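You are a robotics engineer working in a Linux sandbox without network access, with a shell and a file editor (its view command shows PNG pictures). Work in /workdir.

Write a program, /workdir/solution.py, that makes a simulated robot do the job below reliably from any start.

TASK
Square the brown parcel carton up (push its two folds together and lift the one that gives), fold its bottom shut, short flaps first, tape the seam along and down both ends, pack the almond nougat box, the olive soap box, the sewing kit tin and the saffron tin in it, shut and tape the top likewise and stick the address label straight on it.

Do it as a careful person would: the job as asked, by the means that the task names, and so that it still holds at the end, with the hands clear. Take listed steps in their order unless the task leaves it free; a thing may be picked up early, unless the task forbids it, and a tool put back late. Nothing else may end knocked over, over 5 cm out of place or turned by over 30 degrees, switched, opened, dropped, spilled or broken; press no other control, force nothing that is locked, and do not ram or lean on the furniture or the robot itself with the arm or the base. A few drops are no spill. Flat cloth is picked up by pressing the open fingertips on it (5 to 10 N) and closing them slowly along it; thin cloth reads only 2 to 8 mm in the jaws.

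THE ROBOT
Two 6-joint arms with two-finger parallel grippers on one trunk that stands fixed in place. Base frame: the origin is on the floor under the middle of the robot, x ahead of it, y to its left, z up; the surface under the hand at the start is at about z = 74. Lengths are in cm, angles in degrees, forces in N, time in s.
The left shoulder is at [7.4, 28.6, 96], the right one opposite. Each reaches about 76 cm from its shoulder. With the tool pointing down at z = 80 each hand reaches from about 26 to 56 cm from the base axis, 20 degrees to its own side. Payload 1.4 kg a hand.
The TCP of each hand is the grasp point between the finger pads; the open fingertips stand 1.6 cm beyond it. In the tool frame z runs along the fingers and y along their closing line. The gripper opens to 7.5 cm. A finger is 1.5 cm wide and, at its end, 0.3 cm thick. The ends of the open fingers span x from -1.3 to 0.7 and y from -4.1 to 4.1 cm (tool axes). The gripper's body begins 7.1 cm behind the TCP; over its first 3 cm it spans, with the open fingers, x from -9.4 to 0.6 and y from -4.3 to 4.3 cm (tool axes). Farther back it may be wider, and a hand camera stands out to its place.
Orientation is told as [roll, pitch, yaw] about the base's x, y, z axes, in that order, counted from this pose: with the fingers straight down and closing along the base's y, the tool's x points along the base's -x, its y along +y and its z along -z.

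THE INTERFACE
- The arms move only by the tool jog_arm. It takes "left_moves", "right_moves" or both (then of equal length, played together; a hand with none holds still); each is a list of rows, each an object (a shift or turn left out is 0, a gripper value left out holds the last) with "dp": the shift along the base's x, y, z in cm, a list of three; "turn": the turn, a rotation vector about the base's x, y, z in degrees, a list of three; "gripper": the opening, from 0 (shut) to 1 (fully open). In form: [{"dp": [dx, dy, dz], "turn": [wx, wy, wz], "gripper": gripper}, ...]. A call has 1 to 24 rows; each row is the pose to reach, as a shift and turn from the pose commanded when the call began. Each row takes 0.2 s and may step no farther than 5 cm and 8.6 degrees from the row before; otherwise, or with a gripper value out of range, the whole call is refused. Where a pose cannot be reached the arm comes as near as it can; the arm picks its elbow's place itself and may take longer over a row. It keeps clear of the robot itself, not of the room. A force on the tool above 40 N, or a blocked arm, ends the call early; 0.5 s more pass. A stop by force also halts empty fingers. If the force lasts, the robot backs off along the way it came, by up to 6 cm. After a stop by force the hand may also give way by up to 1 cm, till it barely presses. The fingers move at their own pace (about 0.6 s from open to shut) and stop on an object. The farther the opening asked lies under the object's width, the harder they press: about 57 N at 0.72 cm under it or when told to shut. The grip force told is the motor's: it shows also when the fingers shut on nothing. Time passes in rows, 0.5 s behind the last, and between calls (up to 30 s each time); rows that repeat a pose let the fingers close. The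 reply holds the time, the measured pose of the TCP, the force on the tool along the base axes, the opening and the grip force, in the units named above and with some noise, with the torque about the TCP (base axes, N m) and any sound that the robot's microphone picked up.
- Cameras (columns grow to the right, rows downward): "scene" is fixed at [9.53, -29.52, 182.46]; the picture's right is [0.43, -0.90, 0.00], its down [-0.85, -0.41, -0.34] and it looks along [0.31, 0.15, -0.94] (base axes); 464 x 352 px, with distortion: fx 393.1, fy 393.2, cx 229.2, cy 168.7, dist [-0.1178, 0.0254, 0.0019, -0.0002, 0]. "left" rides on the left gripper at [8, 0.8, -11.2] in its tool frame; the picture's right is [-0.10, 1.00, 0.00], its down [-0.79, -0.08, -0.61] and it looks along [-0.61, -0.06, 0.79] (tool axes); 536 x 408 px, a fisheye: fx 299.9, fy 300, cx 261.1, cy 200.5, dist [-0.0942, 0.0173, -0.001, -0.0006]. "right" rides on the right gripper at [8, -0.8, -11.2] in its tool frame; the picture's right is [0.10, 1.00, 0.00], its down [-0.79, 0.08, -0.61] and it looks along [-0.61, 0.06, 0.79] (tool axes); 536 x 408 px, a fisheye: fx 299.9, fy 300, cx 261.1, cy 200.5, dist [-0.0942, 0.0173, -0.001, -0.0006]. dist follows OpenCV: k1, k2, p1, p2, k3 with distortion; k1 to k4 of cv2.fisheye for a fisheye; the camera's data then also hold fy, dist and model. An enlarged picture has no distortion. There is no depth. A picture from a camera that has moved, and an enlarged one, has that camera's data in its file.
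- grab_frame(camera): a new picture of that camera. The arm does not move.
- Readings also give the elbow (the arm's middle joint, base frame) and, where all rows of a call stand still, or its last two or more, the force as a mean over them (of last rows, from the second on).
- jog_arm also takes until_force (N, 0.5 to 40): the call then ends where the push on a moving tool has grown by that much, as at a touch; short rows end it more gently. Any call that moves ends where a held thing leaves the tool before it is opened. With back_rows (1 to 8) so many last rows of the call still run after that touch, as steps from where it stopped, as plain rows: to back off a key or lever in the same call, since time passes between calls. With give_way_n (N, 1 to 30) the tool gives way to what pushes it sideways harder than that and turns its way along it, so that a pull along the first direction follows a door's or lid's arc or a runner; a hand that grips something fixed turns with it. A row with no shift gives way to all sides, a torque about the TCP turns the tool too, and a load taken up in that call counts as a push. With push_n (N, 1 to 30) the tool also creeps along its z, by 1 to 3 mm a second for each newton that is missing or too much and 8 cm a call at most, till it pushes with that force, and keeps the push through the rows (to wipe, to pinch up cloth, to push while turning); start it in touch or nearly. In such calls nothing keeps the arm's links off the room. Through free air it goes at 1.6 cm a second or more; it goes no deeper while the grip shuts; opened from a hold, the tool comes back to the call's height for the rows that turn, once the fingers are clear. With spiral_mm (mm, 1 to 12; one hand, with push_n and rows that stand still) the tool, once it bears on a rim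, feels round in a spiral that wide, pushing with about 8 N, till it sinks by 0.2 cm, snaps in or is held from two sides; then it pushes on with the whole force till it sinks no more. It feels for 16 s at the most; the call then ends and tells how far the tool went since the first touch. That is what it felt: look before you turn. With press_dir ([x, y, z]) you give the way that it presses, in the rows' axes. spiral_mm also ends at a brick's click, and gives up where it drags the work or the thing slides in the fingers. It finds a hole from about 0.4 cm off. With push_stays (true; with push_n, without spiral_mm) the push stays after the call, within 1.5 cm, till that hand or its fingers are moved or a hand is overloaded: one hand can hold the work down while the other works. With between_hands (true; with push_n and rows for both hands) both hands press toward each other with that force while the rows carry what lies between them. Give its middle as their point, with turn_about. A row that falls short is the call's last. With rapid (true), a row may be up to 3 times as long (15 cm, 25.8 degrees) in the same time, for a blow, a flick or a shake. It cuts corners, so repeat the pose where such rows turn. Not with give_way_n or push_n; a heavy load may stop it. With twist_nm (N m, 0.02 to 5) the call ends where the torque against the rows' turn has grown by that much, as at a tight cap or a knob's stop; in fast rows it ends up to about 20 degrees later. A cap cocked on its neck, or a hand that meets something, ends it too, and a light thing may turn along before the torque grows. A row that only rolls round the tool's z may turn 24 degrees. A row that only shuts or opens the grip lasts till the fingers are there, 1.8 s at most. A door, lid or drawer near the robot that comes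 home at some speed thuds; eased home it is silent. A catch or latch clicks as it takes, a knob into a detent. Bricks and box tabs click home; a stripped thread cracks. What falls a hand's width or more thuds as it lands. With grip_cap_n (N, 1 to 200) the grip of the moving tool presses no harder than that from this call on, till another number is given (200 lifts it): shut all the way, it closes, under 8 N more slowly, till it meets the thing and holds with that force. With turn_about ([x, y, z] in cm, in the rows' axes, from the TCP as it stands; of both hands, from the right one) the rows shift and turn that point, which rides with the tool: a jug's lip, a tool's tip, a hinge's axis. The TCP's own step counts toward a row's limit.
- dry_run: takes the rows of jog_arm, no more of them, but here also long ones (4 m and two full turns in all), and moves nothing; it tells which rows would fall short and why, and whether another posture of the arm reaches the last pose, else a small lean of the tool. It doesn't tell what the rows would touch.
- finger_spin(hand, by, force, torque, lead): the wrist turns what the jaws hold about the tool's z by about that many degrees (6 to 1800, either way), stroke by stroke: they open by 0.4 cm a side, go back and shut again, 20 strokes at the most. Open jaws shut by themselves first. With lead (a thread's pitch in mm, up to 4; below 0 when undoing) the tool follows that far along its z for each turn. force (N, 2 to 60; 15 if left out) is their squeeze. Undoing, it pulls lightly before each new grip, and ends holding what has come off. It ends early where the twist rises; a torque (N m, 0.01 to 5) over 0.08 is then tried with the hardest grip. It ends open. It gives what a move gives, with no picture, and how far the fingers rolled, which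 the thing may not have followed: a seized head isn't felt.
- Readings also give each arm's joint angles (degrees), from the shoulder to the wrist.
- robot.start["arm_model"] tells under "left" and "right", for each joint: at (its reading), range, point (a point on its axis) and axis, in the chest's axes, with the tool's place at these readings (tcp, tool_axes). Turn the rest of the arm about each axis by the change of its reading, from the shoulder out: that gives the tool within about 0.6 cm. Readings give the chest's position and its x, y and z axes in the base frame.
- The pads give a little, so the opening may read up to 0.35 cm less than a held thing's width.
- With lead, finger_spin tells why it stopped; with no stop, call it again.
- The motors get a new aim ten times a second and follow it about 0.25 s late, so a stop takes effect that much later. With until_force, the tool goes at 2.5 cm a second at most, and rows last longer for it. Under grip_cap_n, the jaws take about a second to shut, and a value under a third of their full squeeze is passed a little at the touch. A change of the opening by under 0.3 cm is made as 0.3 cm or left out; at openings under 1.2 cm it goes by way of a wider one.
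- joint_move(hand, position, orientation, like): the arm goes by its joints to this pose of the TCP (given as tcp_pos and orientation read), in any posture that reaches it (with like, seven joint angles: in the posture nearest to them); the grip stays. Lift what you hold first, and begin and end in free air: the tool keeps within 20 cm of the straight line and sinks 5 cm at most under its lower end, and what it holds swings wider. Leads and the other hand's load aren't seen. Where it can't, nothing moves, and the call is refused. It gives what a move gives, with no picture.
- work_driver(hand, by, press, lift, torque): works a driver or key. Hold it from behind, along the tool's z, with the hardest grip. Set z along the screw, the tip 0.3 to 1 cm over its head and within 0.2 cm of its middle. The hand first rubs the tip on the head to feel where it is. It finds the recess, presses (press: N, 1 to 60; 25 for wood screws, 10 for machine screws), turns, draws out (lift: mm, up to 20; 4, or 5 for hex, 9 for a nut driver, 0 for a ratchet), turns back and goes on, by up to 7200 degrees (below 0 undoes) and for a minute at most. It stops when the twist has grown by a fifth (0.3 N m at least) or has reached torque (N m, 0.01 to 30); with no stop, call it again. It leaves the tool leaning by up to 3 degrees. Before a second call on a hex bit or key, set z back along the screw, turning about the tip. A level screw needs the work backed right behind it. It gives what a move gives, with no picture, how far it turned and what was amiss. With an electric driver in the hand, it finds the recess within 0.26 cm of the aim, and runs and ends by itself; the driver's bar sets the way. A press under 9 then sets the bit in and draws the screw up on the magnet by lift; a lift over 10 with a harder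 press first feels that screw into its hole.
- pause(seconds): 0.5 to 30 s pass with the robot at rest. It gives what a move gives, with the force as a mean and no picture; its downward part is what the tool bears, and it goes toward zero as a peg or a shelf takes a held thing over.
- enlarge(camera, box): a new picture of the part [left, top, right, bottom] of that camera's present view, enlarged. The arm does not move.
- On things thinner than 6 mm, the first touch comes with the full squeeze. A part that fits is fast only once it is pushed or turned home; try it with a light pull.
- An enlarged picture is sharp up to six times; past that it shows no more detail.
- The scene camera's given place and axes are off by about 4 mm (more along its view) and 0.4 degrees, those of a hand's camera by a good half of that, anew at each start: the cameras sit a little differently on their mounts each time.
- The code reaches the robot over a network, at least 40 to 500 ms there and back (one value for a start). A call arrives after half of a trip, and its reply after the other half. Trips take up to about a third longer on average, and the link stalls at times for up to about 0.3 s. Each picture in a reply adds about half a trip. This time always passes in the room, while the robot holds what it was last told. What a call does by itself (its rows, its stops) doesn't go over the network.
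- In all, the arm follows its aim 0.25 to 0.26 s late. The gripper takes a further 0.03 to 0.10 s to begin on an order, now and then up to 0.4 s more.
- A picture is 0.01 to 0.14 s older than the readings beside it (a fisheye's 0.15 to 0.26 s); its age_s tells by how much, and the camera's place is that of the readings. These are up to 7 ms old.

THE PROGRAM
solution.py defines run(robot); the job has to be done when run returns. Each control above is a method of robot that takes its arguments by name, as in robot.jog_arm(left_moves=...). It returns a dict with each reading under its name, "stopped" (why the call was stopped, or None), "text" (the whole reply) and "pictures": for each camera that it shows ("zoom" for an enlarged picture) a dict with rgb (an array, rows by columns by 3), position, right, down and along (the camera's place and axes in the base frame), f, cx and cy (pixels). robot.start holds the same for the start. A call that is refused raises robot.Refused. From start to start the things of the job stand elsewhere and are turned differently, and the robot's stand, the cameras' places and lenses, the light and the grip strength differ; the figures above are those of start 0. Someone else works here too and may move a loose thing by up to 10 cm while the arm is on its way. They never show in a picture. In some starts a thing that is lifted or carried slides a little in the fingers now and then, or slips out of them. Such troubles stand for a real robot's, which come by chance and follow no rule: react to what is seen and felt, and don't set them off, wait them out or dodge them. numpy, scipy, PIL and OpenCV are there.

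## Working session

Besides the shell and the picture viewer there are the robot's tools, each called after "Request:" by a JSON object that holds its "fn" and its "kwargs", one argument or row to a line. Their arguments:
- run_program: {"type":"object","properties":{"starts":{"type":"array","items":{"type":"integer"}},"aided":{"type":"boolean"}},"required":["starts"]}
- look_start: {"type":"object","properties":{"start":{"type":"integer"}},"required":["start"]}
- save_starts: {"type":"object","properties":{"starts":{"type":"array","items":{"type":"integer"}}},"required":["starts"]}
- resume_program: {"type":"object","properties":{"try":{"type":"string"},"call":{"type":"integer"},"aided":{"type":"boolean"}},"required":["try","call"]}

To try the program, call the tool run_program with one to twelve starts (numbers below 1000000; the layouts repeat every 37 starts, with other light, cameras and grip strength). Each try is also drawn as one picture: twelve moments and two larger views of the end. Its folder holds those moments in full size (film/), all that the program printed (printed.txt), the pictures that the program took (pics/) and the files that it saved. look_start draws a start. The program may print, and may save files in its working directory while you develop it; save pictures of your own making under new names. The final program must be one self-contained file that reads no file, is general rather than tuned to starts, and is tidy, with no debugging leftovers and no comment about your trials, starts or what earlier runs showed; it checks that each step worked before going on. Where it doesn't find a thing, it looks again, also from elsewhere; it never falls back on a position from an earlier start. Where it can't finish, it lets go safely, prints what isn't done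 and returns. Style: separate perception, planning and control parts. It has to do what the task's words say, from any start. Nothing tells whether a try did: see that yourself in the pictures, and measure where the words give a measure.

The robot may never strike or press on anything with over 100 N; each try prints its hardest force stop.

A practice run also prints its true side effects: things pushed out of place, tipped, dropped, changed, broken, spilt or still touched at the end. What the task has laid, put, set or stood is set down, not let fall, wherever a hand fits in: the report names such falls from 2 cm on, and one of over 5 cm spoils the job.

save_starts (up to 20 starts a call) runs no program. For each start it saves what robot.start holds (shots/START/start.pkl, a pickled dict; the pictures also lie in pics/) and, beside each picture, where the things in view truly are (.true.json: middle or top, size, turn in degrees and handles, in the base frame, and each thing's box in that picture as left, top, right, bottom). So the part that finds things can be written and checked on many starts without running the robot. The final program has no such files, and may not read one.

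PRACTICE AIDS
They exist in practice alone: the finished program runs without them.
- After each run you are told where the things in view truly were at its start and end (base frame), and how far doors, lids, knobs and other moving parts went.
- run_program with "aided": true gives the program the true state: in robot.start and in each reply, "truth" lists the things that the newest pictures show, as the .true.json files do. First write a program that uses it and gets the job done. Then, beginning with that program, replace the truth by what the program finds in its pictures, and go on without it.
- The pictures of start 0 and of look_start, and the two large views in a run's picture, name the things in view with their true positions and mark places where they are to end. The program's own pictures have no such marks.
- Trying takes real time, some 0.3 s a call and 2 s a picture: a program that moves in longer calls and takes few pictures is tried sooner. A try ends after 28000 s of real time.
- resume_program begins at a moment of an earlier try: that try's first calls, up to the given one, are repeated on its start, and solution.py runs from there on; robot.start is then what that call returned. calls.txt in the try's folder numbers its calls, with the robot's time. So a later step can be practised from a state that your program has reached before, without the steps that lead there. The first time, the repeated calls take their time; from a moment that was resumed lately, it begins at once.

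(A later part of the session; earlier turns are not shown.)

```bash
cd /workdir; cat prog/g_job.py | sed -n 420,760p; cat prog/h_main.py
```

```text
def take_gun(arms, eyes):
    """Get the gun to hang from the left hand, nose down, and clamp it. Returns the grip, or None if it takes another go."""
    arms.park("right")
    place = plan_gun_turn(arms.room)
    if place is not None:
        return turn_gun(arms, eyes, place)
    if working_turn(arms.room.poses["gun"]):
        lift_gun(arms, eyes, UPRIGHT_GRIP[0, 3], 180, 30, [0, 20, 40])
        arms.travel({"left": pose((54, 27, 116), down(0, 118))})
        arms.grip("left", 0, 15, hold=5)
    else:
        swing_gun(arms, eyes)
    arms.grip("left", 0, 200, hold=3)
    if not arms.holds("left", HANDLE_WIDTH):
        return None
    grip = eyes.gun_grip(UPRIGHT_GRIP, 5)
    arms.carrying("left", placed(inv(grip), GUN_BODY), (GUN_WEIGHT, apply(inv(grip), GUN_MIDDLE)))
    if eyes.gun_hangs(grip):
        return grip
    return_gun(arms, eyes, grip)
    return None


def return_gun(arms, eyes, grip):
    """Let the gun swing part of the way back in the fingers, stand its nose on the table and lay it down."""
    home = shifted(arms.room.gun_home, (-0.7, 0.7, 0))  # the nose skids a little as the gun comes down
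    yaw, nose = yaw_of(home[:3, 0]), apply(home, (15.3, 0, -GUN_HEIGHT / 2))
    y = apply(home, HANDLE)[1]

    def hanging(x, z, lean):
        return at_handle(vec(x, y, z), yaw, lean, GUN_WEIGHT)

    def lowering(tilt, lean, force, up=0.0):
        return at_handle(apply(turn_about(nose, home[:3, 1], tilt), handle) + up * EZ, yaw, lean, force)

    arms.travel({"left": pose((52, y, 114), down(yaw, 95))})
    arms.carrying("left")
    arms.grip("left", 0, 15, hold=3)
    arms.move({"left": [hanging(48, 108, 60)]}, step=1.5, turn=4, hold=0)
    for force in (15, 11, 8):
        arms.move({"left": [hanging(45, 106, 28)]}, step=1.5, turn=4, hold=3, grip={"left": 0}, grip_cap_n=force)
        arms.grip("left", 0, 200, hold=3)
        if not arms.holds("left", HANDLE_WIDTH):
            return
        grip = eyes.gun_grip(pose(grip[:3, 3], rot(EY, 38)), 14)
        bend = 180 - rotvec(grip[:3, :3])[1]
        if bend < 144:
            break
    handle, tilt = apply(home, (grip[0, 3] - 0.5, HANDLE[1], 0)), np.clip(bend - 74, 60, 70)
    arms.move({"left": [lowering(tilt, bend - tilt, 6, 5), lowering(tilt, bend - tilt, 1)]}, step=1.5, turn=4, hold=2)
    arms.move({"left": [lowering(54, bend - tilt - 10, -1), lowering(45, 45, -1)]}, step=1.5, turn=4, grip={"left": 0}, grip_cap_n=force + 1)
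    arms.move({"left": [lowering(tilt, lean, 0) for tilt, lean in ((35, 24), (25, 8), (12, 0), (0, 0))]}, step=1.5, turn=4, hold=2)
    arms.grip("left", 5.5)
    arms.move({"left": [at_handle(handle + 8 * EZ, yaw)]})
    arms.room.put("gun", arms.room.gun_home)


class Taping:
    """Runs the gun in the left hand along the seam while the right hand holds the carton."""

    def __init__(self, arms, eyes, grip):
        self.arms, self.eyes, self.carton = arms, eyes, arms.room.carton
        self.grip, self.aside, self.stuck = grip, 0.0, False
        self.across, self.ahead = self.carton.T[:3, 0], -self.carton.T[:3, 1]

    def astray(self, station):
        """From where the roller should be to where it is, by the arm's readings."""
        return apply(self.arms.at("left") @ inv(self.grip), ROLLER) - apply(seam_station(self.carton, *station)[0], ROLLER)

    def roll(self, stations, **options):
        way = [shifted(rolling(self.carton, self.grip, *station), self.aside * self.across) for station in stations]
        self.arms.move({"left": way}, **{"step": 1.0, "turn": 4.0, "hold": 0, **options})
        return self.astray(stations[-1])

    def lay(self, stations, **options):
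        """Roll on, steering back to the seam."""
        astray = self.roll(stations, **options)
        if np.linalg.norm(astray) > 3.5:
            raise Failure("the tape gun has left the seam")
        self.aside -= 0.7 * astray @ self.across
        return astray

    def line_up(self, station, bias=0.0):
        for attempt in range(3):
            beside = self.roll([station], step=1.5, hold=1) @ self.across - bias
            if abs(beside) < 0.25:
                break
            self.aside -= beside

    def sight(self, swing, height=None):
        """Learn from the scene camera how far the gun has swung across the seam."""
        seen, tool = self.eyes.sight_roller(self.grip, swing, height), self.arms.at("left")
        if seen is not None:
            roller = apply(tool @ inv(self.grip), ROLLER)
            lever = np.cross(tool[:3, 1], roller - tool[:3, 3]) @ self.across
            self.grip = self.grip @ pose(R=rot(EY, -math.degrees((seen - roller) @ self.across / lever)))

    def feel(self, station, outward, give):
        """Learn the same from a face that the roller bears on. The arm gives way somewhat more than it reads."""
        error = np.clip(self.astray(station) @ outward + give, -1.5, 1.5)
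        self.grip = inv(shifted(self.arms.at("left") @ inv(self.grip), -error * outward)) @ self.arms.at("left")

    def first_wall(self):
        self.roll([ABOVE_FIRST], step=2.0, hold=3)
        self.grip = self.eyes.gun_grip(self.grip, 0.5)
        self.sight(2.5)
        self.line_up(BEFORE_FIRST, 0.3)
        self.roll([ON_FIRST], hold=1)
        self.feel(ON_FIRST, -self.ahead, 0.7)
        self.lay(UP_FIRST_WALL[:1])

    def mount_top(self, farther):
        """Come over the corner and set the roller down just beyond it. Returns whether it stays on top."""
        way, (along, *rest) = UP_FIRST_WALL[1:], ONTO_TOP
        aim = along = along + farther
        for attempt in range(3):
            short = along - aim - self.roll(way + [(aim, *rest, 0, 1.6)], hold=1) @ self.ahead
            aim, way = aim + short, []
            if abs(short) < 0.4:
                break
        return self.roll([(aim - short, *rest, 6)], hold=1)[2] > -1.8

    def begin(self):
        self.roll([OVER_FIRST], step=2.5, hold=2)
        self.sight(5)
        for farther in (0, 0.7, 1.4):
            self.first_wall()
            if self.mount_top(farther):
                return
        raise Failure("the roller does not get onto the carton")

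    def last_wall(self):
        self.feel(SECOND_HALF[-1], EZ, 0.35)
        leaving, before, pressing_on = plan_last_wall(self.arms.room, self.carton, self.grip)
        self.roll(leaving)
        self.line_up(before)
        self.lay(pressing_on)
        self.roll(CUT, step=2)

    def run(self):
        arms, carton = self.arms, self.carton
        arms.travel({"left": seam_station(carton, *OVER_FIRST)[0] @ self.grip})
        seam, edge = plan_taping(arms.room, carton.shut(), self.grip)
        arms.travel({"right": seam_hold(carton, *seam, 0, 8.5)}, grip={"right": 7.5})
        arms.move({"right": [seam_hold(carton, *seam, force, off) for force, off in ((0, 5), (8, 3.5), (12, 0))]}, step=1.2)
        arms.room.carton = carton.shut()
        self.begin()
        self.lay([MIDWAY])
        self.feel(MIDWAY, EZ, 0.35)
        self.stuck = True
        arms.move({"right": [seam_hold(carton, *seam, 0, 0), seam_hold(carton, *seam, 0, 3)]}, step=2, hold=0)
        arms.move({"right": [edge_hold(carton, *edge, force, off) for force, off in ((0, 3), (0, 0), (12, 0))]}, step=2, grip={"right": 0})
        for station in SECOND_HALF:
            self.sight(2.5, carton.T[2, 3] + TOP + ROLLER_RADIUS)
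            self.lay([station])
        self.last_wall()

    def withdraw(self):
        """Raise the roller from wherever it is, bring the gun back over the carton and take the right hand away."""
        arms = self.arms
        gun = inv(self.carton.T) @ arms.at("left") @ inv(self.grip)
        (_, y, z), tilt = apply(gun, ROLLER), math.degrees(math.asin(gun[1, 0]))
        if z < TOP + 6:
            self.roll([(-y, 0, ON_TOP, share * tilt, 0, height) for share, height in ((0.7, max(z - TOP, 0) + 1), (0.3, 8))], step=2)
        self.roll([WITHDRAWN if self.stuck else OVER_FIRST], step=3)
        arms.move({"right": [shifted(arms.at("right"), up * EZ) for up in (0.5, 4.5 if self.stuck else 9)]})
        if not self.stuck:
            arms.room.carton = self.carton
        arms.park("right")


def seek_gun(arms, eyes):
    """Find the gun once the hand is rid of it. Returns whether it lies about where it belongs."""
    room = arms.room
    arms.carrying("left")
    arms.park()
    room.gun_fell = np.greater(apart(eyes.find("gun"), room.gun_home), (5, 25)).any()
    return not room.gun_fell


def use_gun(arms, eyes, grip):
    """Run the gun along the seam and put it back. Returns whether the tape lies as it should."""
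    taping = Taping(arms, eyes, grip)
    try:
        taping.run()
    except Failure as trouble:
        print("Taping broke off:", trouble)
    taping.withdraw()
    if arms.holds("left", HANDLE_WIDTH):
        return_gun(arms, eyes, taping.grip)
    arms.carrying("left")
    return eyes.taped()


def tape_seam(arms, eyes):
    runs = 0
    for attempt in range(9):
        grip = take_gun(arms, eyes)
        runs += grip is not None
        if grip is not None and use_gun(arms, eyes, grip):
            return tidy_gun(arms, eyes)
        if runs == 4:
            break
        seek_gun(arms, eyes)
        eyes.carton()
        settle(arms, eyes, 1.0)
    raise Failure("the tape does not cover the seam")


def tidy_gun(arms, eyes):
    """If the gun has slipped on its way back, take it up again and put it in its place."""
    try:
        for attempt in range(4):
            if seek_gun(arms, eyes):
                return
            grip = take_gun(arms, eyes)
            if grip is not None:
                return_gun(arms, eyes, grip)
        seek_gun(arms, eyes)
    except Failure as trouble:
        print("The tape gun is not back in its place:", trouble)
        let_go(arms, eyes)


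def back_off(arms):
    """Lift both hands from whatever they touch."""
    for hand in HANDS[::-1]:
        arms.move({hand: [arms.bearing(hand, shifted(arms.at(hand), up * EZ)) for up in (0, 8)]}, step=1.5)
    arms.park("right")


# --------------------------------------------------------------------------------------
# Packing and labelling
# --------------------------------------------------------------------------------------

def turn_over(arms, eyes):
    lay_down(arms, eyes)
    slide_round(arms, eyes, -22, 14)
    stand_at(arms, eyes, work_spot(arms.room, 90), 6)
    settle(arms, eyes, 1.0)


def pack(arms, eyes, name):
    room, (width, length, _) = arms.room, GOODS[name]
    for attempt in range(3):
        above, at = pick(arms, eyes, "right", name, lambda: plan_fetching(room, name), width, 14)
        arms.carrying("right", placed(inv(at) @ room.take(name), np.array([(0, y, 0, width / 2) for y in (1 - length / 2, 0, length / 2 - 1)])))
        stow = stowing(room.carton, *SLOTS[name])
        arms.move({"right": [above]}, step=1.5)
        if arms.holds("right", width):
            arms.travel({"right": stow[0]})
        if arms.holds("right", width):
            arms.move({"right": stow[1:]}, step=1.5, hold=2)
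            arms.grip("right", width + 1.1)
            arms.carrying("right")
            arms.move({"right": stow[-2::-1]}, step=2)
            if eyes.packed(name) or not eyes.astray(name):
                return
        else:
            arms.carrying("right")
            if not eyes.astray(name):
                arms.travel({"right": stow[0]}, grip={"right": 7.5})
                if eyes.packed(name):
                    return
                eyes.find(name)
    raise Failure(f"the {name} does not get into the carton")


def aim_label(arms, eyes, place, hold):
    """Hold the label over its place. Returns where to aim so that it comes to lie there; None if it is not in sight."""
    arms.travel({"left": laying(place, *hold, 10)})
    motion = eyes.held_label(shifted(place, arms.fingertip("left") - apply(place, (1.5 - LABEL[0] / 2, 0, 0))))
    return None if motion is None else inv(motion) @ place


def take_label(arms, eyes):
    """Peel the label off its feeder and hold it over the parcel. Returns its place there, the aim, and the grip and tilt for laying it."""
    room = arms.room
    for attempt in range(3):
        arms.travel({"left": plan_viewing(room, "left", room.poses["label"][:3, 3], 22)}, grip={"left": 4.5})
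        if eyes.close_look("left", "label") is None:
            arms.park()
            eyes.find("label")
            continue
        label = room.poses["label"]
        grip, tilt, (side, *lay) = plan_labelling(room)
        pinch = shifted(label_grip(label, *grip, *tilt), 0.9 * EZ + 0.5 * attempt * label[:3, 0])
        arms.travel({"left": shifted(pinch, -4 * label[:3, 0])})
        arms.move({"left": [pinch]}, step=1, hold=2)
        arms.grip("left", 0, 200, hold=4)
        arms.move({"left": [shifted(pinch, up * EZ - back * label[:3, 0]) for up, back in ((1.5, 1), (5, 1), (11, 0))]}, step=0.8)
        place, hold = label_place(room.carton, side), (*grip, *lay)
        aim = aim_label(arms, eyes, place, hold)
        if aim is not None or not eyes.shows("label"):
            return place, place if aim is None else aim, hold
    raise Failure("the label does not come off its feeder")


def lay_label(arms, place, aim, hold, force):
    """Lay the label down from its far end, hold that end with the right hand, let go of the other and press it on all over."""
    R = plan_smoothing(arms.room, place, arms.body("left").at(laying(aim, *hold, 1.2)))
    arms.travel({"right": smoothing(place, R, 9, 0, 0, 6)}, grip={"right": 0})
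    arms.move({"left": [laying(aim, *hold, height) for height in (10, 7, 5.5, 4, 2.5, 1.2)]}, step=0.5, hold=2)
    arms.move({"right": [smoothing(place, R, 3.5, 0, *press) for press in ((0, 3), (0, 0), (force, 0))]}, step=1.5, hold=2)
    arms.grip("left", 0.9)
    arms.move({"left": [shifted(arms.aim["left"], up * EZ - back * place[:3, 0]) for up, back in ((0, 4), (5, 7))]}, step=0.7)
    arms.park("left")
    spots = [(0, 0), (-4.2, 0), (-4.2, 2.6), (0, 2.6), (4.2, 2.6), (4.2, -2.6), (0, -2.6), (-4.2, -2.6)]
    arms.move({"right": [smoothing(place, R, 3.5, 0, 0, 2)] + [
        smoothing(place, R, *spot, *press) for spot in spots for press in ((0, 2), (0, 0), (7, 0), (7, 0), (0, 0), (0, 2))]}, step=1.5)


def stick_label(arms, eyes):
    slide_round(arms, eyes, 0, 12)
    arms.park("right")
    place, aim, hold = take_label(arms, eyes)
    for force in (8, 11, 14):
        lay_label(arms, place, aim, hold, force)
        eyes.carton()
        stuck = eyes.stuck_label(place)
        arms.park()
        if stuck is not None:
            break
        arms.grip("left", 0, 200, hold=4)
        aim = aim_label(arms, eyes, place, hold)
        if aim is None:
            break
    if stuck is None or abs(wrap(yaw_of(stuck[:3, 0]) - arms.room.carton.yaw, 90)) > 8:
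        raise Failure("the label does not lie straight on the parcel")


STEPS = [("look the table over", lambda arms, eyes: eyes.survey()), ("square the carton up", square_up),
         ("fold the bottom shut", fold_bottom), ("tape the bottom", tape_seam), ("turn the carton over", turn_over),
         *[(f"pack the {name}", lambda arms, eyes, name=name: pack(arms, eyes, name)) for name in GOODS],
         ("fold the top shut", fold_top), ("tape the top", tape_seam), ("stick the label on", stick_label)]


def let_go(arms, eyes):
    """Leave things safely: put down what is held, open the hands and withdraw them."""
    if arms.weight["left"] and arms.holds("left", HANDLE_WIDTH):
        back_off(arms)
        return_gun(arms, eyes, UPRIGHT_GRIP)
    for hand in HANDS:
        if arms.held[hand] is not None:
            arms.move({hand: [shifted(arms.at(hand), (TABLE + 2 - arms.at(hand)[2, 3]) * EZ)]}, step=1.5, until_force=12)
        arms.grip(hand, min(arms.opening(hand) + 2, 7.5))
        arms.carrying(hand)
    back_off(arms)
    arms.park()


def run(robot):
    arms = Arms(robot, Room())
    eyes = Eyes(arms)
    for done, (_, step) in enumerate(STEPS):
        try:
            step(arms, eyes)
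        except (Failure, robot.Refused) as trouble:
            print(f"Stopped: {trouble}. Not done:", "; ".join(what for what, _ in STEPS[done:]))
            with contextlib.suppress(Failure, robot.Refused):
                let_go(arms, eyes)
            return
    print("The parcel is packed, taped and labelled.")
```

```bash
cd /workdir; cat prog/e_control.py; cat dev/log.py
```

```text
# ======================================================================================
# Control
# ======================================================================================

def other(hand):
    return HANDS[hand == "left"]


def together(commands):
    """A list of commands for both hands as a way for each."""
    return {hand: [command[hand] for command in commands] for hand in commands[0]}


class Arms:
    """Moves the two arms and keeps track of what they were last told."""

    def __init__(self, robot, room):
        self.robot, self.room = robot, room
        self.state = dict(robot.start)
        BIAS.update(dict.fromkeys(HANDS, UNBIASED))
        self.aim = {hand: self.at(hand) for hand in HANDS}
        self.held = dict.fromkeys(HANDS)
        self.weight = dict.fromkeys(HANDS)
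        self.rests = {hand: rest_pose(hand) for hand in HANDS}

    def reading(self, hand):
        R = Rotation.from_euler("xyz", self.state[hand + "_orientation"], degrees=True).as_matrix()
        return pose(self.state[hand + "_tcp_pos"], R @ TOOL_DOWN)

    def at(self, hand):
        return as_true(hand, self.reading(hand))

    def allow_for(self, biases):
        """From now on, reckon with these biases of the arms."""
        self.aim = {hand: as_true(hand, as_read(hand, self.aim[hand]), biases[hand]) for hand in HANDS}
        BIAS.update(biases)

    def fingertip(self, hand):
        return apply(self.at(hand), FINGER_END.mean(axis=0))

    def span(self):
        return np.linalg.norm(self.fingertip("left") - self.fingertip("right"))

    def opening(self, hand):
        return self.state[hand + "_opening"]

    def body(self, hand, opening=None, tips=True):
        return Body(hand, self.opening(hand) if opening is None else opening, self.held[hand], tips)

    def balls(self, hand):
        return self.body(hand).at(self.at(hand))

    def call(self, name, **arguments):
        reply = getattr(self.robot, name)(**arguments)
        self.state.update(reply)
        return reply

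    def look(self, camera):
        return Camera(self.call("grab_frame", camera=camera)["pictures"][camera])

    def enlarge(self, camera, box):
        return Camera(self.call("enlarge", camera=camera, box=[int(b) for b in box])["pictures"]["zoom"])

    def wait(self, seconds):
        while seconds >= 0.5:
            self.call("pause", seconds=min(seconds, 30))
            seconds -= 30

    def bearing(self, hand, T, loads=()):
        """The command that holds the hand at T with what it carries, and with these further loads."""
        carried = [] if self.weight[hand] is None else [(self.weight[hand][0] * EZ, apply(T, self.weight[hand][1]))]
        return exerting(hand, T, carried + list(loads))

    def play(self, rows, grip=None, **options):
        """Send rows of poses, as many for each hand. Returns None, or why the arms stopped short."""
        for first in range(0, len(next(iter(rows.values()))), 24):
            moves = {}
            for hand, poses in rows.items():
                A, *read = (as_read(hand, T) for T in (self.aim[hand], *poses[first:first + 24]))
                jaws = {"gripper": grip[hand] / 7.5} if grip and hand in grip else {}
                moves[hand + "_moves"] = [dict(dp=(T - A)[:3, 3].tolist(), turn=rotvec((T @ inv(A))[:3, :3]).tolist(), **jaws)
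                                          for T in read]
            reply = self.call("jog_arm", **moves, **options)
            stop = reply["stopped"] or next((key for key in reply if "out of reach" in key), None)
            for hand, poses in rows.items():
                self.aim[hand] = self.bearing(hand, self.at(hand)) if stop else poses[first:first + 24][-1]
            if stop:
                return stop
        return None

    def move(self, ways, step=3.0, turn=6.0, hold=1, grip=None, **options):
        """Go through way points, a list for each hand, on straight lines and in step with each other."""
        rows = {hand: [] for hand in ways}
        last = {hand: self.aim[hand] for hand in ways}
        for k in range(max(len(way) for way in ways.values())):
            goal = {hand: within_reach(hand, way[min(k, len(way) - 1)]) for hand, way in ways.items()}
            count = max(1, *(math.ceil(max(d / step, a / turn) - 1e-6) for d, a in
                             (apart(last[hand], goal[hand]) for hand in ways)))
            for hand in ways:
                rows[hand] += [blend(last[hand], goal[hand], (i + 1) / count) for i in range(count)]
            last = goal
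        return self.play({hand: rows[hand] + [last[hand]] * hold for hand in ways}, grip, **options)

    def grip(self, hand, opening, force=200, hold=2):
        self.move({hand: [self.aim[hand]]}, hold=hold, grip={hand: opening}, grip_cap_n=force)

    def holds(self, hand, width):
        """Whether the jaws stand as they would on a thing this wide."""
        return max(width - 0.45, width / 2) < self.opening(hand) < width + 0.45

    def carrying(self, hand, balls=None, weight=None):
        """Note the shape and the weight (N, and where it acts) of what a hand has taken up, or that it is empty."""
        self.held[hand], self.weight[hand] = balls, weight

    def park(self, *hands):
        goals = {hand: self.rests[hand] for hand in hands or HANDS if apart(self.aim[hand], self.rests[hand])[0] > 2}
        if goals:
            self.travel(goals)

    def make_way(self, hand, poses):
        """Take the other arm, if it is parked, out of the way of these poses."""
        idle, taken = other(hand), np.vstack([self.body(hand).at(T) for T in poses])
        if apart(self.aim[idle], self.rests[idle])[0] < 2 and arms_gap(taken, self.balls(idle)) < 2:
            self.travel({idle: plan_aside(self.room, idle, self.at(idle), taken)})

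    def travel(self, goals, grip=None, without=()):
        """Bring hands to these poses through free air, round whatever is in the way."""
        for attempt in range(3):
            stop = None
            for ways in self.schedule(goals, grip or {}, without):
                ways = {hand: [self.bearing(hand, arm_frames(hand, q)[-1]) for q in way] for hand, way in ways.items()}
                slow = any(self.weight[hand] for hand in ways)
                stop = stop or self.move(ways, step=3.5 if slow else 4.3, turn=5.0 if slow else 7.5, grip=grip)
            if stop is None or all(np.less(apart(self.bearing(hand, self.at(hand)), T), (3, 9)).all()
                                   or np.less(apart(self.at(hand), T), (3, 9)).all() for hand, T in goals.items()):
                return self.true_up(goals)
        raise Failure("an arm cannot get to where it is needed")

    def true_up(self, goals):
        """In free air: take up what the readings still differ from these poses."""
        gaps = {hand: apart(self.at(hand), T) for hand, T in goals.items()}
        astray = [hand for hand, (distance, angle) in gaps.items() if distance > 0.7 or angle > 2.5]
        for hand in astray:
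            self.aim[hand] = self.bearing(hand, self.at(hand))
        if astray:
            self.move({hand: [self.bearing(hand, goals[hand])] for hand in astray})

    def schedule(self, goals, grip, without):
        """Joint rows for the hands: together if they stay apart, else one after the other."""
        bodies = {hand: self.body(hand, max(self.opening(hand), grip.get(hand, 0))) for hand in HANDS}
        blocks, plans = self.room.blocks(without), []
        for order in itertools.permutations(goals):
            stands, ways, worst = {hand: self.at(hand) for hand in HANDS}, {}, 0.0
            for hand in order:
                obstacles = Obstacles(blocks, bodies[other(hand)].at(stands[other(hand)]))
                nodes, lack = route(bodies[hand], stands[hand], goals[hand], obstacles)
                ways[hand] = [q for qa, qb in zip(nodes, nodes[1:]) for q in joint_line(qa, qb, 6.5) + [qb]][:-1]
                stands[hand], worst = goals[hand], max(worst, lack)
            plans.append((worst, ways))
            if worst < 0.3:
                break
        ways = min(plans, key=lambda plan: plan[0])[1]
        if len(ways) == 2:
            count = max(len(way) for way in ways.values())
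            even = {hand: [way[math.ceil((k + 1) * len(way) / count) - 1] for k in range(count)]
                    for hand, way in ways.items()}
            if all(arms_gap(bodies["left"].at_joints(a), bodies["right"].at_joints(b)) > 2
                   for a, b in zip(even["left"], even["right"])):
                return [even]
        return [{hand: way} for hand, way in ways.items()]


# ---- development only: logging, truth, resuming ----
import pickle, traceback, time as _time
np.set_printoptions(suppress=True, linewidth=200, precision=2)
_LOG = open('log.txt', 'w')
def log(*a):
    print(*a, file=_LOG, flush=True)
def room_state(r):
    c = r.carton
    return dict(things=dict(r.things), poses=dict(r.poses), gun_home=r.gun_home, gun_fell=r.gun_fell, near_edge=r.near_edge, carton=None if c is None else (c.place.copy(), dict(c.upper), c.lower, c.skew))
def set_room(r, s):
    r.things, r.poses, r.near_edge = dict(s['things']), dict(s['poses']), s['near_edge']
    r.gun_home = s.get('gun_home'); r.gun_fell = s.get('gun_fell', False)
    r.carton = None if s['carton'] is None else Carton(*s['carton'])
def phase():
    st = [f.name for f in traceback.extract_stack()]
    return '/'.join([f for f in st if f not in ('<module>', 'call', 'play', 'move', 'grip', '<lambda>', 'run', '__init__', 'phase', '_run_module_as_main', 'outer', 'rep_carton', '<listcomp>', '_run_code')][-2:])
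_Arms = Arms
class Arms(_Arms):
    def __init__(self, robot, room):
        super().__init__(robot, room)
        self.heard = []; self.n = 0; self.views = []; self.pics = []; self.trace = []
        self.T = {}; self.merge()
    def force(self, hand):
        return vec(*self.state[hand + "_ft_force"])
    def merge(self):
        self.T.update(self.truth())
    def call(self, name, **k):
        r = super().call(name, **k); self.n += 1
        self.heard += [sound.strip() for sound in (r.get("heard") or "").split(",") if sound.strip()]
        if r.get('pictures'): self.pics.append((self.n, list(r['pictures'])[0]))
        if r.get('heard') and r['heard'].replace('rip', '').strip(', '): log('  HEARD', self.n, phase(), r['heard'])
        if r.get('stopped'): log('  STOP', self.n, phase(), r['stopped'][:110])
        for key in r:
            if 'out of reach' in key: log('  SHORT', self.n, phase(), key[:5], r[key][:110])
        return r
    def play(self, rows, grip=None, **o):
        s = super().play(rows, grip, **o)
        self.trace.append(dict(n=self.n, phase=phase(), t=self.state['time_s'], aim=dict(self.aim), at={h: self.at(h) for h in HANDS}, F={h: self.force(h) for h in HANDS},
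                               opening={h: self.opening(h) for h in HANDS}, heard=list(self.heard), room=room_state(self.room), held=dict(self.held), weight=dict(self.weight)))
        return s
    def truth(self):
        return {t["name"].replace("brown parcel carton ", ""): t for t in self.state.get("truth", [])}
    def record(self, tag, **ctx):
        self.views.append(dict(tag=tag, n=self.n, pics=self.pics, truth=self.truth(), at={h: self.at(h) for h in HANDS}, opening={h: self.opening(h) for h in HANDS}, room=room_state(self.room), **ctx))
        self.pics = []
    def dump(self):
        pickle.dump(self.views, open('views.pkl', 'wb')); pickle.dump(self.trace, open('trace.pkl', 'wb'))
_route = route
def route(body, A, B, obstacles):
    nodes, lack = _route(body, A, B, obstacles)
    if lack > 1.0: log('  route lacks', body.hand, phase(), round(lack, 1), len(nodes))
    return nodes, lack

def true_carton(T, old):
    """(place, corner, upper angles, lower angles) from the truth."""
    walls = [t for k, t in T.items() if k.endswith('wall')]
    F = [(k, vec(*t['pivot']), vec(*t['axis']), t['now']) for k, t in T.items() if k.endswith('flap')]
    if not F: return old.place, 90, {}, {}, -1, 0
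    if walls: ax = vec(*walls[0]['axis'])
    else: ax = old.T[:3, 2]
    tilt = math.degrees(math.asin(min(1, abs(ax[2]))))
    model = Carton((*old.place[:3], 90 if tilt > 45 else 0), old.upper, old.lower)
    for it in range(3):
        pairs = []
        for k, p, a, now in F:
            short = k.split()[0] in ('left', 'right')
            c = [(np.linalg.norm(model.flap_frame(s, 0, e)[:3, 3] - p), s, e) for s in (('left', 'right') if short else ('near', 'far')) for e in (1, -1)]
            _, s, e = min(c); pairs.append((s, e, p, a, now))
        if tilt > 45: dy = np.mean([wrap(yaw_of(a) - yaw_of(model.flap_frame(s, 0, e)[:3, 1]), 180) for s, e, p, a, now in pairs])
        else: dy = wrap(yaw_of(ax) - model.yaw, 180)
        model = model.moved(model.place + (0, 0, dy, 0))
        d = np.mean([p - model.flap_frame(s, 0, e)[:3, 3] for s, e, p, a, now in pairs], axis=0)
        model = model.moved(model.place + (d[0], d[1], 0, 0))
    w = (T.get('left wall') or T.get('right wall') or {}).get('now', 90)
    if tilt < 45 and 'inside' in T and not old.lower:
        c = T['inside']; p = np.r_[c['top'][:2], 0] + 4.5 * heading(model.yaw) - 8.6 * cosd(w) * heading(model.yaw + 90)
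        if np.linalg.norm(p[:2] - model.place[:2]) < 3: model = model.moved((*p[:2], model.yaw, 0))
    return model.place, w, {s: round(now) for s, e, p, a, now in pairs if e == 1}, {s: round(now) for s, e, p, a, now in pairs if e == -1}, round(tilt), round(d[2], 1)
def true_gun(T, Y):
    t = T['red tape gun']; c = vec(*t['centre']); m = vec(*t['handles'][0]); d = c - m
    n = unit(np.cross(d, Y)); X = rot(n, -math.degrees(math.atan2(1.7, 9.4))) @ unit(d)
    return pose(c, np.column_stack([X, np.cross(n, X), n]))
def true_pose(T, name):
    if name == 'flat':
        c = T['inside']; yaw = c['yaw'] + 90
        return level(*(np.r_[c['top'][:2], 74] + 4.5 * heading(yaw) - 8.5 * heading(yaw + 90)), wrap(yaw, 180))
    t = T[{'gun': 'red tape gun', 'label': 'address label'}.get(name, name)]
    return level(*t['centre'], t['yaw'] + 90 * (name == 'label'))
def rollrep(a, tag, grip=None):
    a.look('scene'); T = a.truth(); s = ''; a.pics.pop()
    tc = true_carton(T, a.room.carton); C = a.room.carton if tc is None else a.room.carton.moved(tc[0])
    if 'red tape gun' in T:
        G = inv(C.T) @ true_gun(T, a.at('left')[:3, 1]); r = apply(G, ROLLER)
        s = f's {-r[1]:.1f} n {r[0]:.1f} z {r[2] - TOP:.1f} g {math.degrees(math.asin(G[1, 0])):.0f} side {math.degrees(math.asin(G[0, 0])):.0f}'
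    if grip is not None:
        G = inv(a.room.carton.T) @ a.at('left') @ inv(grip); r = apply(G, ROLLER)
        s += f' | read s {-r[1]:.1f} n {r[0]:.1f} z {r[2] - TOP:.1f} g {math.degrees(math.asin(G[1, 0])):.0f} side {math.degrees(math.asin(G[0, 0])):.0f}'
    log(f'  [{a.n}]', tag, s, '| box', None if tc is None else np.round(tc[0] - a.room.carton.place, 1)[:3], None if tc is None else [tc[2].get(k) for k in ('near', 'far')], *a.heard)
if globals().get('ROLLREP', False):
    _roll = Taping.roll
    def roll(self, stations, **o):
        r = _roll(self, stations, **o); rollrep(self.arms, str(tuple(round(float(v), 1) for v in stations[-1])), self.grip); return r
    Taping.roll = roll

CAL = []; _cal = calibrate_arms
def calibrate_arms(views, flat):
    r = _cal(views, flat); CAL.append((len(r[-1]), round(float(np.median(r[-1])), 2))); return r
def r1(v): return np.round(np.asarray(v, float), 1).tolist()
def off_true(a, name, T):
    try: t = true_pose(a.truth(), name)
    except KeyError: return 'no truth'
    return f'err {r1((T - t)[:3, 3])} {wrap(yaw_of(T[:3, 0]) - yaw_of(t[:3, 0]), 360 if name == "gun" else 180):.0f}'
def watch(method, report):
    inner = getattr(Eyes, method)
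    def outer(self, *args, **k):
        a = self.arms; before = dict(room=room_state(a.room), mounts=dict(self.mounts), bias=dict(BIAS), greys=dict(self.greys)); t0 = _time.process_time(); result = 'RAISED'
        try:
            result = inner(self, *args, **k); return result
        finally:
            keep = [x for x in args if not isinstance(x, Camera)]
            a.record(method, args=keep, result=None if isinstance(result, Camera) else result, before=before, phase=phase())
            try: text = result if isinstance(result, str) else report(a, self, before, result, *keep)
            except Exception as e: text = 'report failed ' + repr(e)
            if text is not None: log(f'  [{a.n}]', method, text, *([f'cpu {dt:.0f}'] if (dt := _time.process_time() - t0) > 8 else []))
    outer.__name__ = method; setattr(Eyes, method, outer)
def rep_carton(a, e, before, result, *hands):
    new, old = a.room.carton, Carton(*before['room']['carton'])
    place, w, up, low, tilt, dz = true_carton(a.truth(), new)
    return f'{phase().split("/")[0]} {r1(new.place)} moved {r1((new.place - old.place)[:3])} err {r1((new.place - place)[:3])} corner {90 - new.skew:.0f}/{w} tilt {tilt} dz {dz} {up} {low if new.lower else ""}'
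def rep_grip(a, e, before, g, *args):
    T = a.truth(); s = f'{r1(g[:3, 3])} {rotvec(g[:3, :3])[1]:.1f}'
    if 'red tape gun' not in T: return s
    tool = a.at('left'); G = true_gun(T, tool[:3, 1]); t = inv(G) @ tool
    return s + f' true {r1(t[:3, 3])} {rotvec(t[:3, :3])[1]:.1f} roller err {r1(apply(tool @ inv(g), ROLLER) - apply(G, ROLLER))}'
def rep_roller(a, e, before, seen, grip, *args):
    T = a.truth(); tool = a.at('left'); C = inv(a.room.carton.T)[:3, :3]; read = apply(tool @ inv(grip), ROLLER)
    if 'red tape gun' not in T: return 'no truth ' + ('None' if seen is None else f'{r1(C @ (seen - read))}')
    true = apply(true_gun(T, tool[:3, 1]), ROLLER)
    return f'read err {r1(C @ (read - true))} seen err ' + ('None' if seen is None else f'{r1(C @ (seen - true))}') + f' true n {apply(inv(a.room.carton.T), true)[0]:.1f}'
def rep_packed(a, e, before, result, name):
    T, C = a.truth(), inv(a.room.carton.T)
    return f'{result} ' + str([(k.split()[1], r1(apply(C, T[k]['centre'])), T[k].get('tilt')) for k in GOODS if k in T and k not in a.room.things])
def rep_stuck(a, e, before, result, place):
    t = a.truth().get('address label'); C = a.room.carton
    return ('None' if result is None else f'{r1(apply(inv(C.T), result[:3, 3]))} {wrap(yaw_of(result[:3, 0]) - C.yaw, 90):.0f}') + ('' if not t else f" true {r1(apply(inv(C.T), t['centre']))} {wrap(t['yaw'] - C.yaw, 90):.0f} tilt {t['tilt']}")
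seen_rep = lambda name: lambda a, e, before, T, *args: (n := name or args[-1]).split()[min(1, n.count(' '))] + (' UNSEEN' if T is None else f' {r1(T[:2, 3])} {yaw_of(T[:3, 0]):.0f} ' + off_true(a, n, T))
watch('find', seen_rep(None)); watch('flat', seen_rep('flat')); watch('close_look', seen_rep(None))
watch('calibrate', lambda a, e, *x: f"{[r1(BIAS[h][:6]) for h in HANDS]} flat {off_true(a, 'flat', a.room.poses['flat'])} scene {r1(apply(e.mounts['scene'], (42, 0, 74)) - (42, 0, 74))} {CAL}"); watch('bounds', lambda a, e, *x: f'edge {a.room.near_edge:.1f} leaflet {r1(a.room.things["leaflet"][0][0][:2, 3])}')
watch('goods', lambda a, e, *x: f'clutter {len(a.room.things["clutter"])}')
watch('carton', rep_carton); watch('gun_grip', rep_grip); watch('sight_roller', rep_roller); watch('flat_stays', lambda a, e, b, r: str(r)); watch('packed', rep_packed); watch('stuck_label', rep_stuck)
watch('gun_hangs', lambda a, e, b, r, g: None if r else 'False')
for m in ('flaps_stay', 'shows', 'bottom_up', 'taped', 'astray'): watch(m, lambda a, e, before, result, *args: f'{args} {result}')
watch('seam_covered', lambda a, e, b, r, close: f'close={close} {r}')
if globals().get('BOTH'):
    _sc, _fs = Eyes.seam_covered, Eyes.flaps_stay
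    def seam_covered(self, close):
        r = _sc(self, close)
        if r and not close: _sc(self, True)
        return r
    def flaps_stay(self, sides, usual):
        r = _fs(self, sides, usual); keep = self.arms.room.carton
        self.carton(loose=sides, close=True); got = [int(self.room.carton.upper[s]) for s in sides]
        log('  close flaps', sides, got, min(got) > usual - 17); self.room.carton = keep
        return r
    Eyes.seam_covered, Eyes.flaps_stay = seam_covered, flaps_stay
watch('held_label', lambda a, e, before, M, near: 'None' if M is None else f'{r1((M @ near - near)[:3, 3])} {r1(rotvec(M[:3, :3]))}')

def run(robot):
    arms = Arms(robot, Room()); eyes = Eyes(arms); first, last = 0, globals().get('LAST', 99); snaps = {}
    R = globals().get('RESUME')
    if R:
        first, arms.n, arms.aim, arms.rests = R['step'], R['n'], R['aim'], R['rests']; set_room(arms.room, R['room']); eyes.__dict__.update(R['eyes']); BIAS.update(R['bias'])
    try:
        for i, (what, step) in list(enumerate(STEPS))[first:last + 1]:
            snaps[i] = dict(step=i, n=arms.n, aim=dict(arms.aim), rests=dict(arms.rests), room=room_state(arms.room), eyes={k: v for k, v in eyes.__dict__.items() if k in ('mounts', 'greys')}, bias=dict(BIAS))
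            pickle.dump(snaps, open('snaps.pkl', 'wb'))
            log(f'== {i} {what} [{arms.n}] t{arms.state["time_s"]:.0f}')
            step(arms, eyes); arms.dump()
        i += 1
        snaps[i] = dict(step=i, n=arms.n, aim=dict(arms.aim), rests=dict(arms.rests), room=room_state(arms.room), eyes={k: v for k, v in eyes.__dict__.items() if k in ('mounts', 'greys')}, bias=dict(BIAS))
        pickle.dump(snaps, open('snaps.pkl', 'wb'))
        log(f'== done [{arms.n}] t{arms.state["time_s"]:.0f}')
    except Exception as e:
        log('FAILED', arms.n, repr(e), ' < '.join(f'{f.name}:{f.lineno}' for f in traceback.extract_tb(e.__traceback__)[::-1])); print('FAILED', what, repr(e))
        if isinstance(e, (Failure, robot.Refused)) and globals().get('LETGO'): let_go(arms, eyes)
    arms.dump()
```

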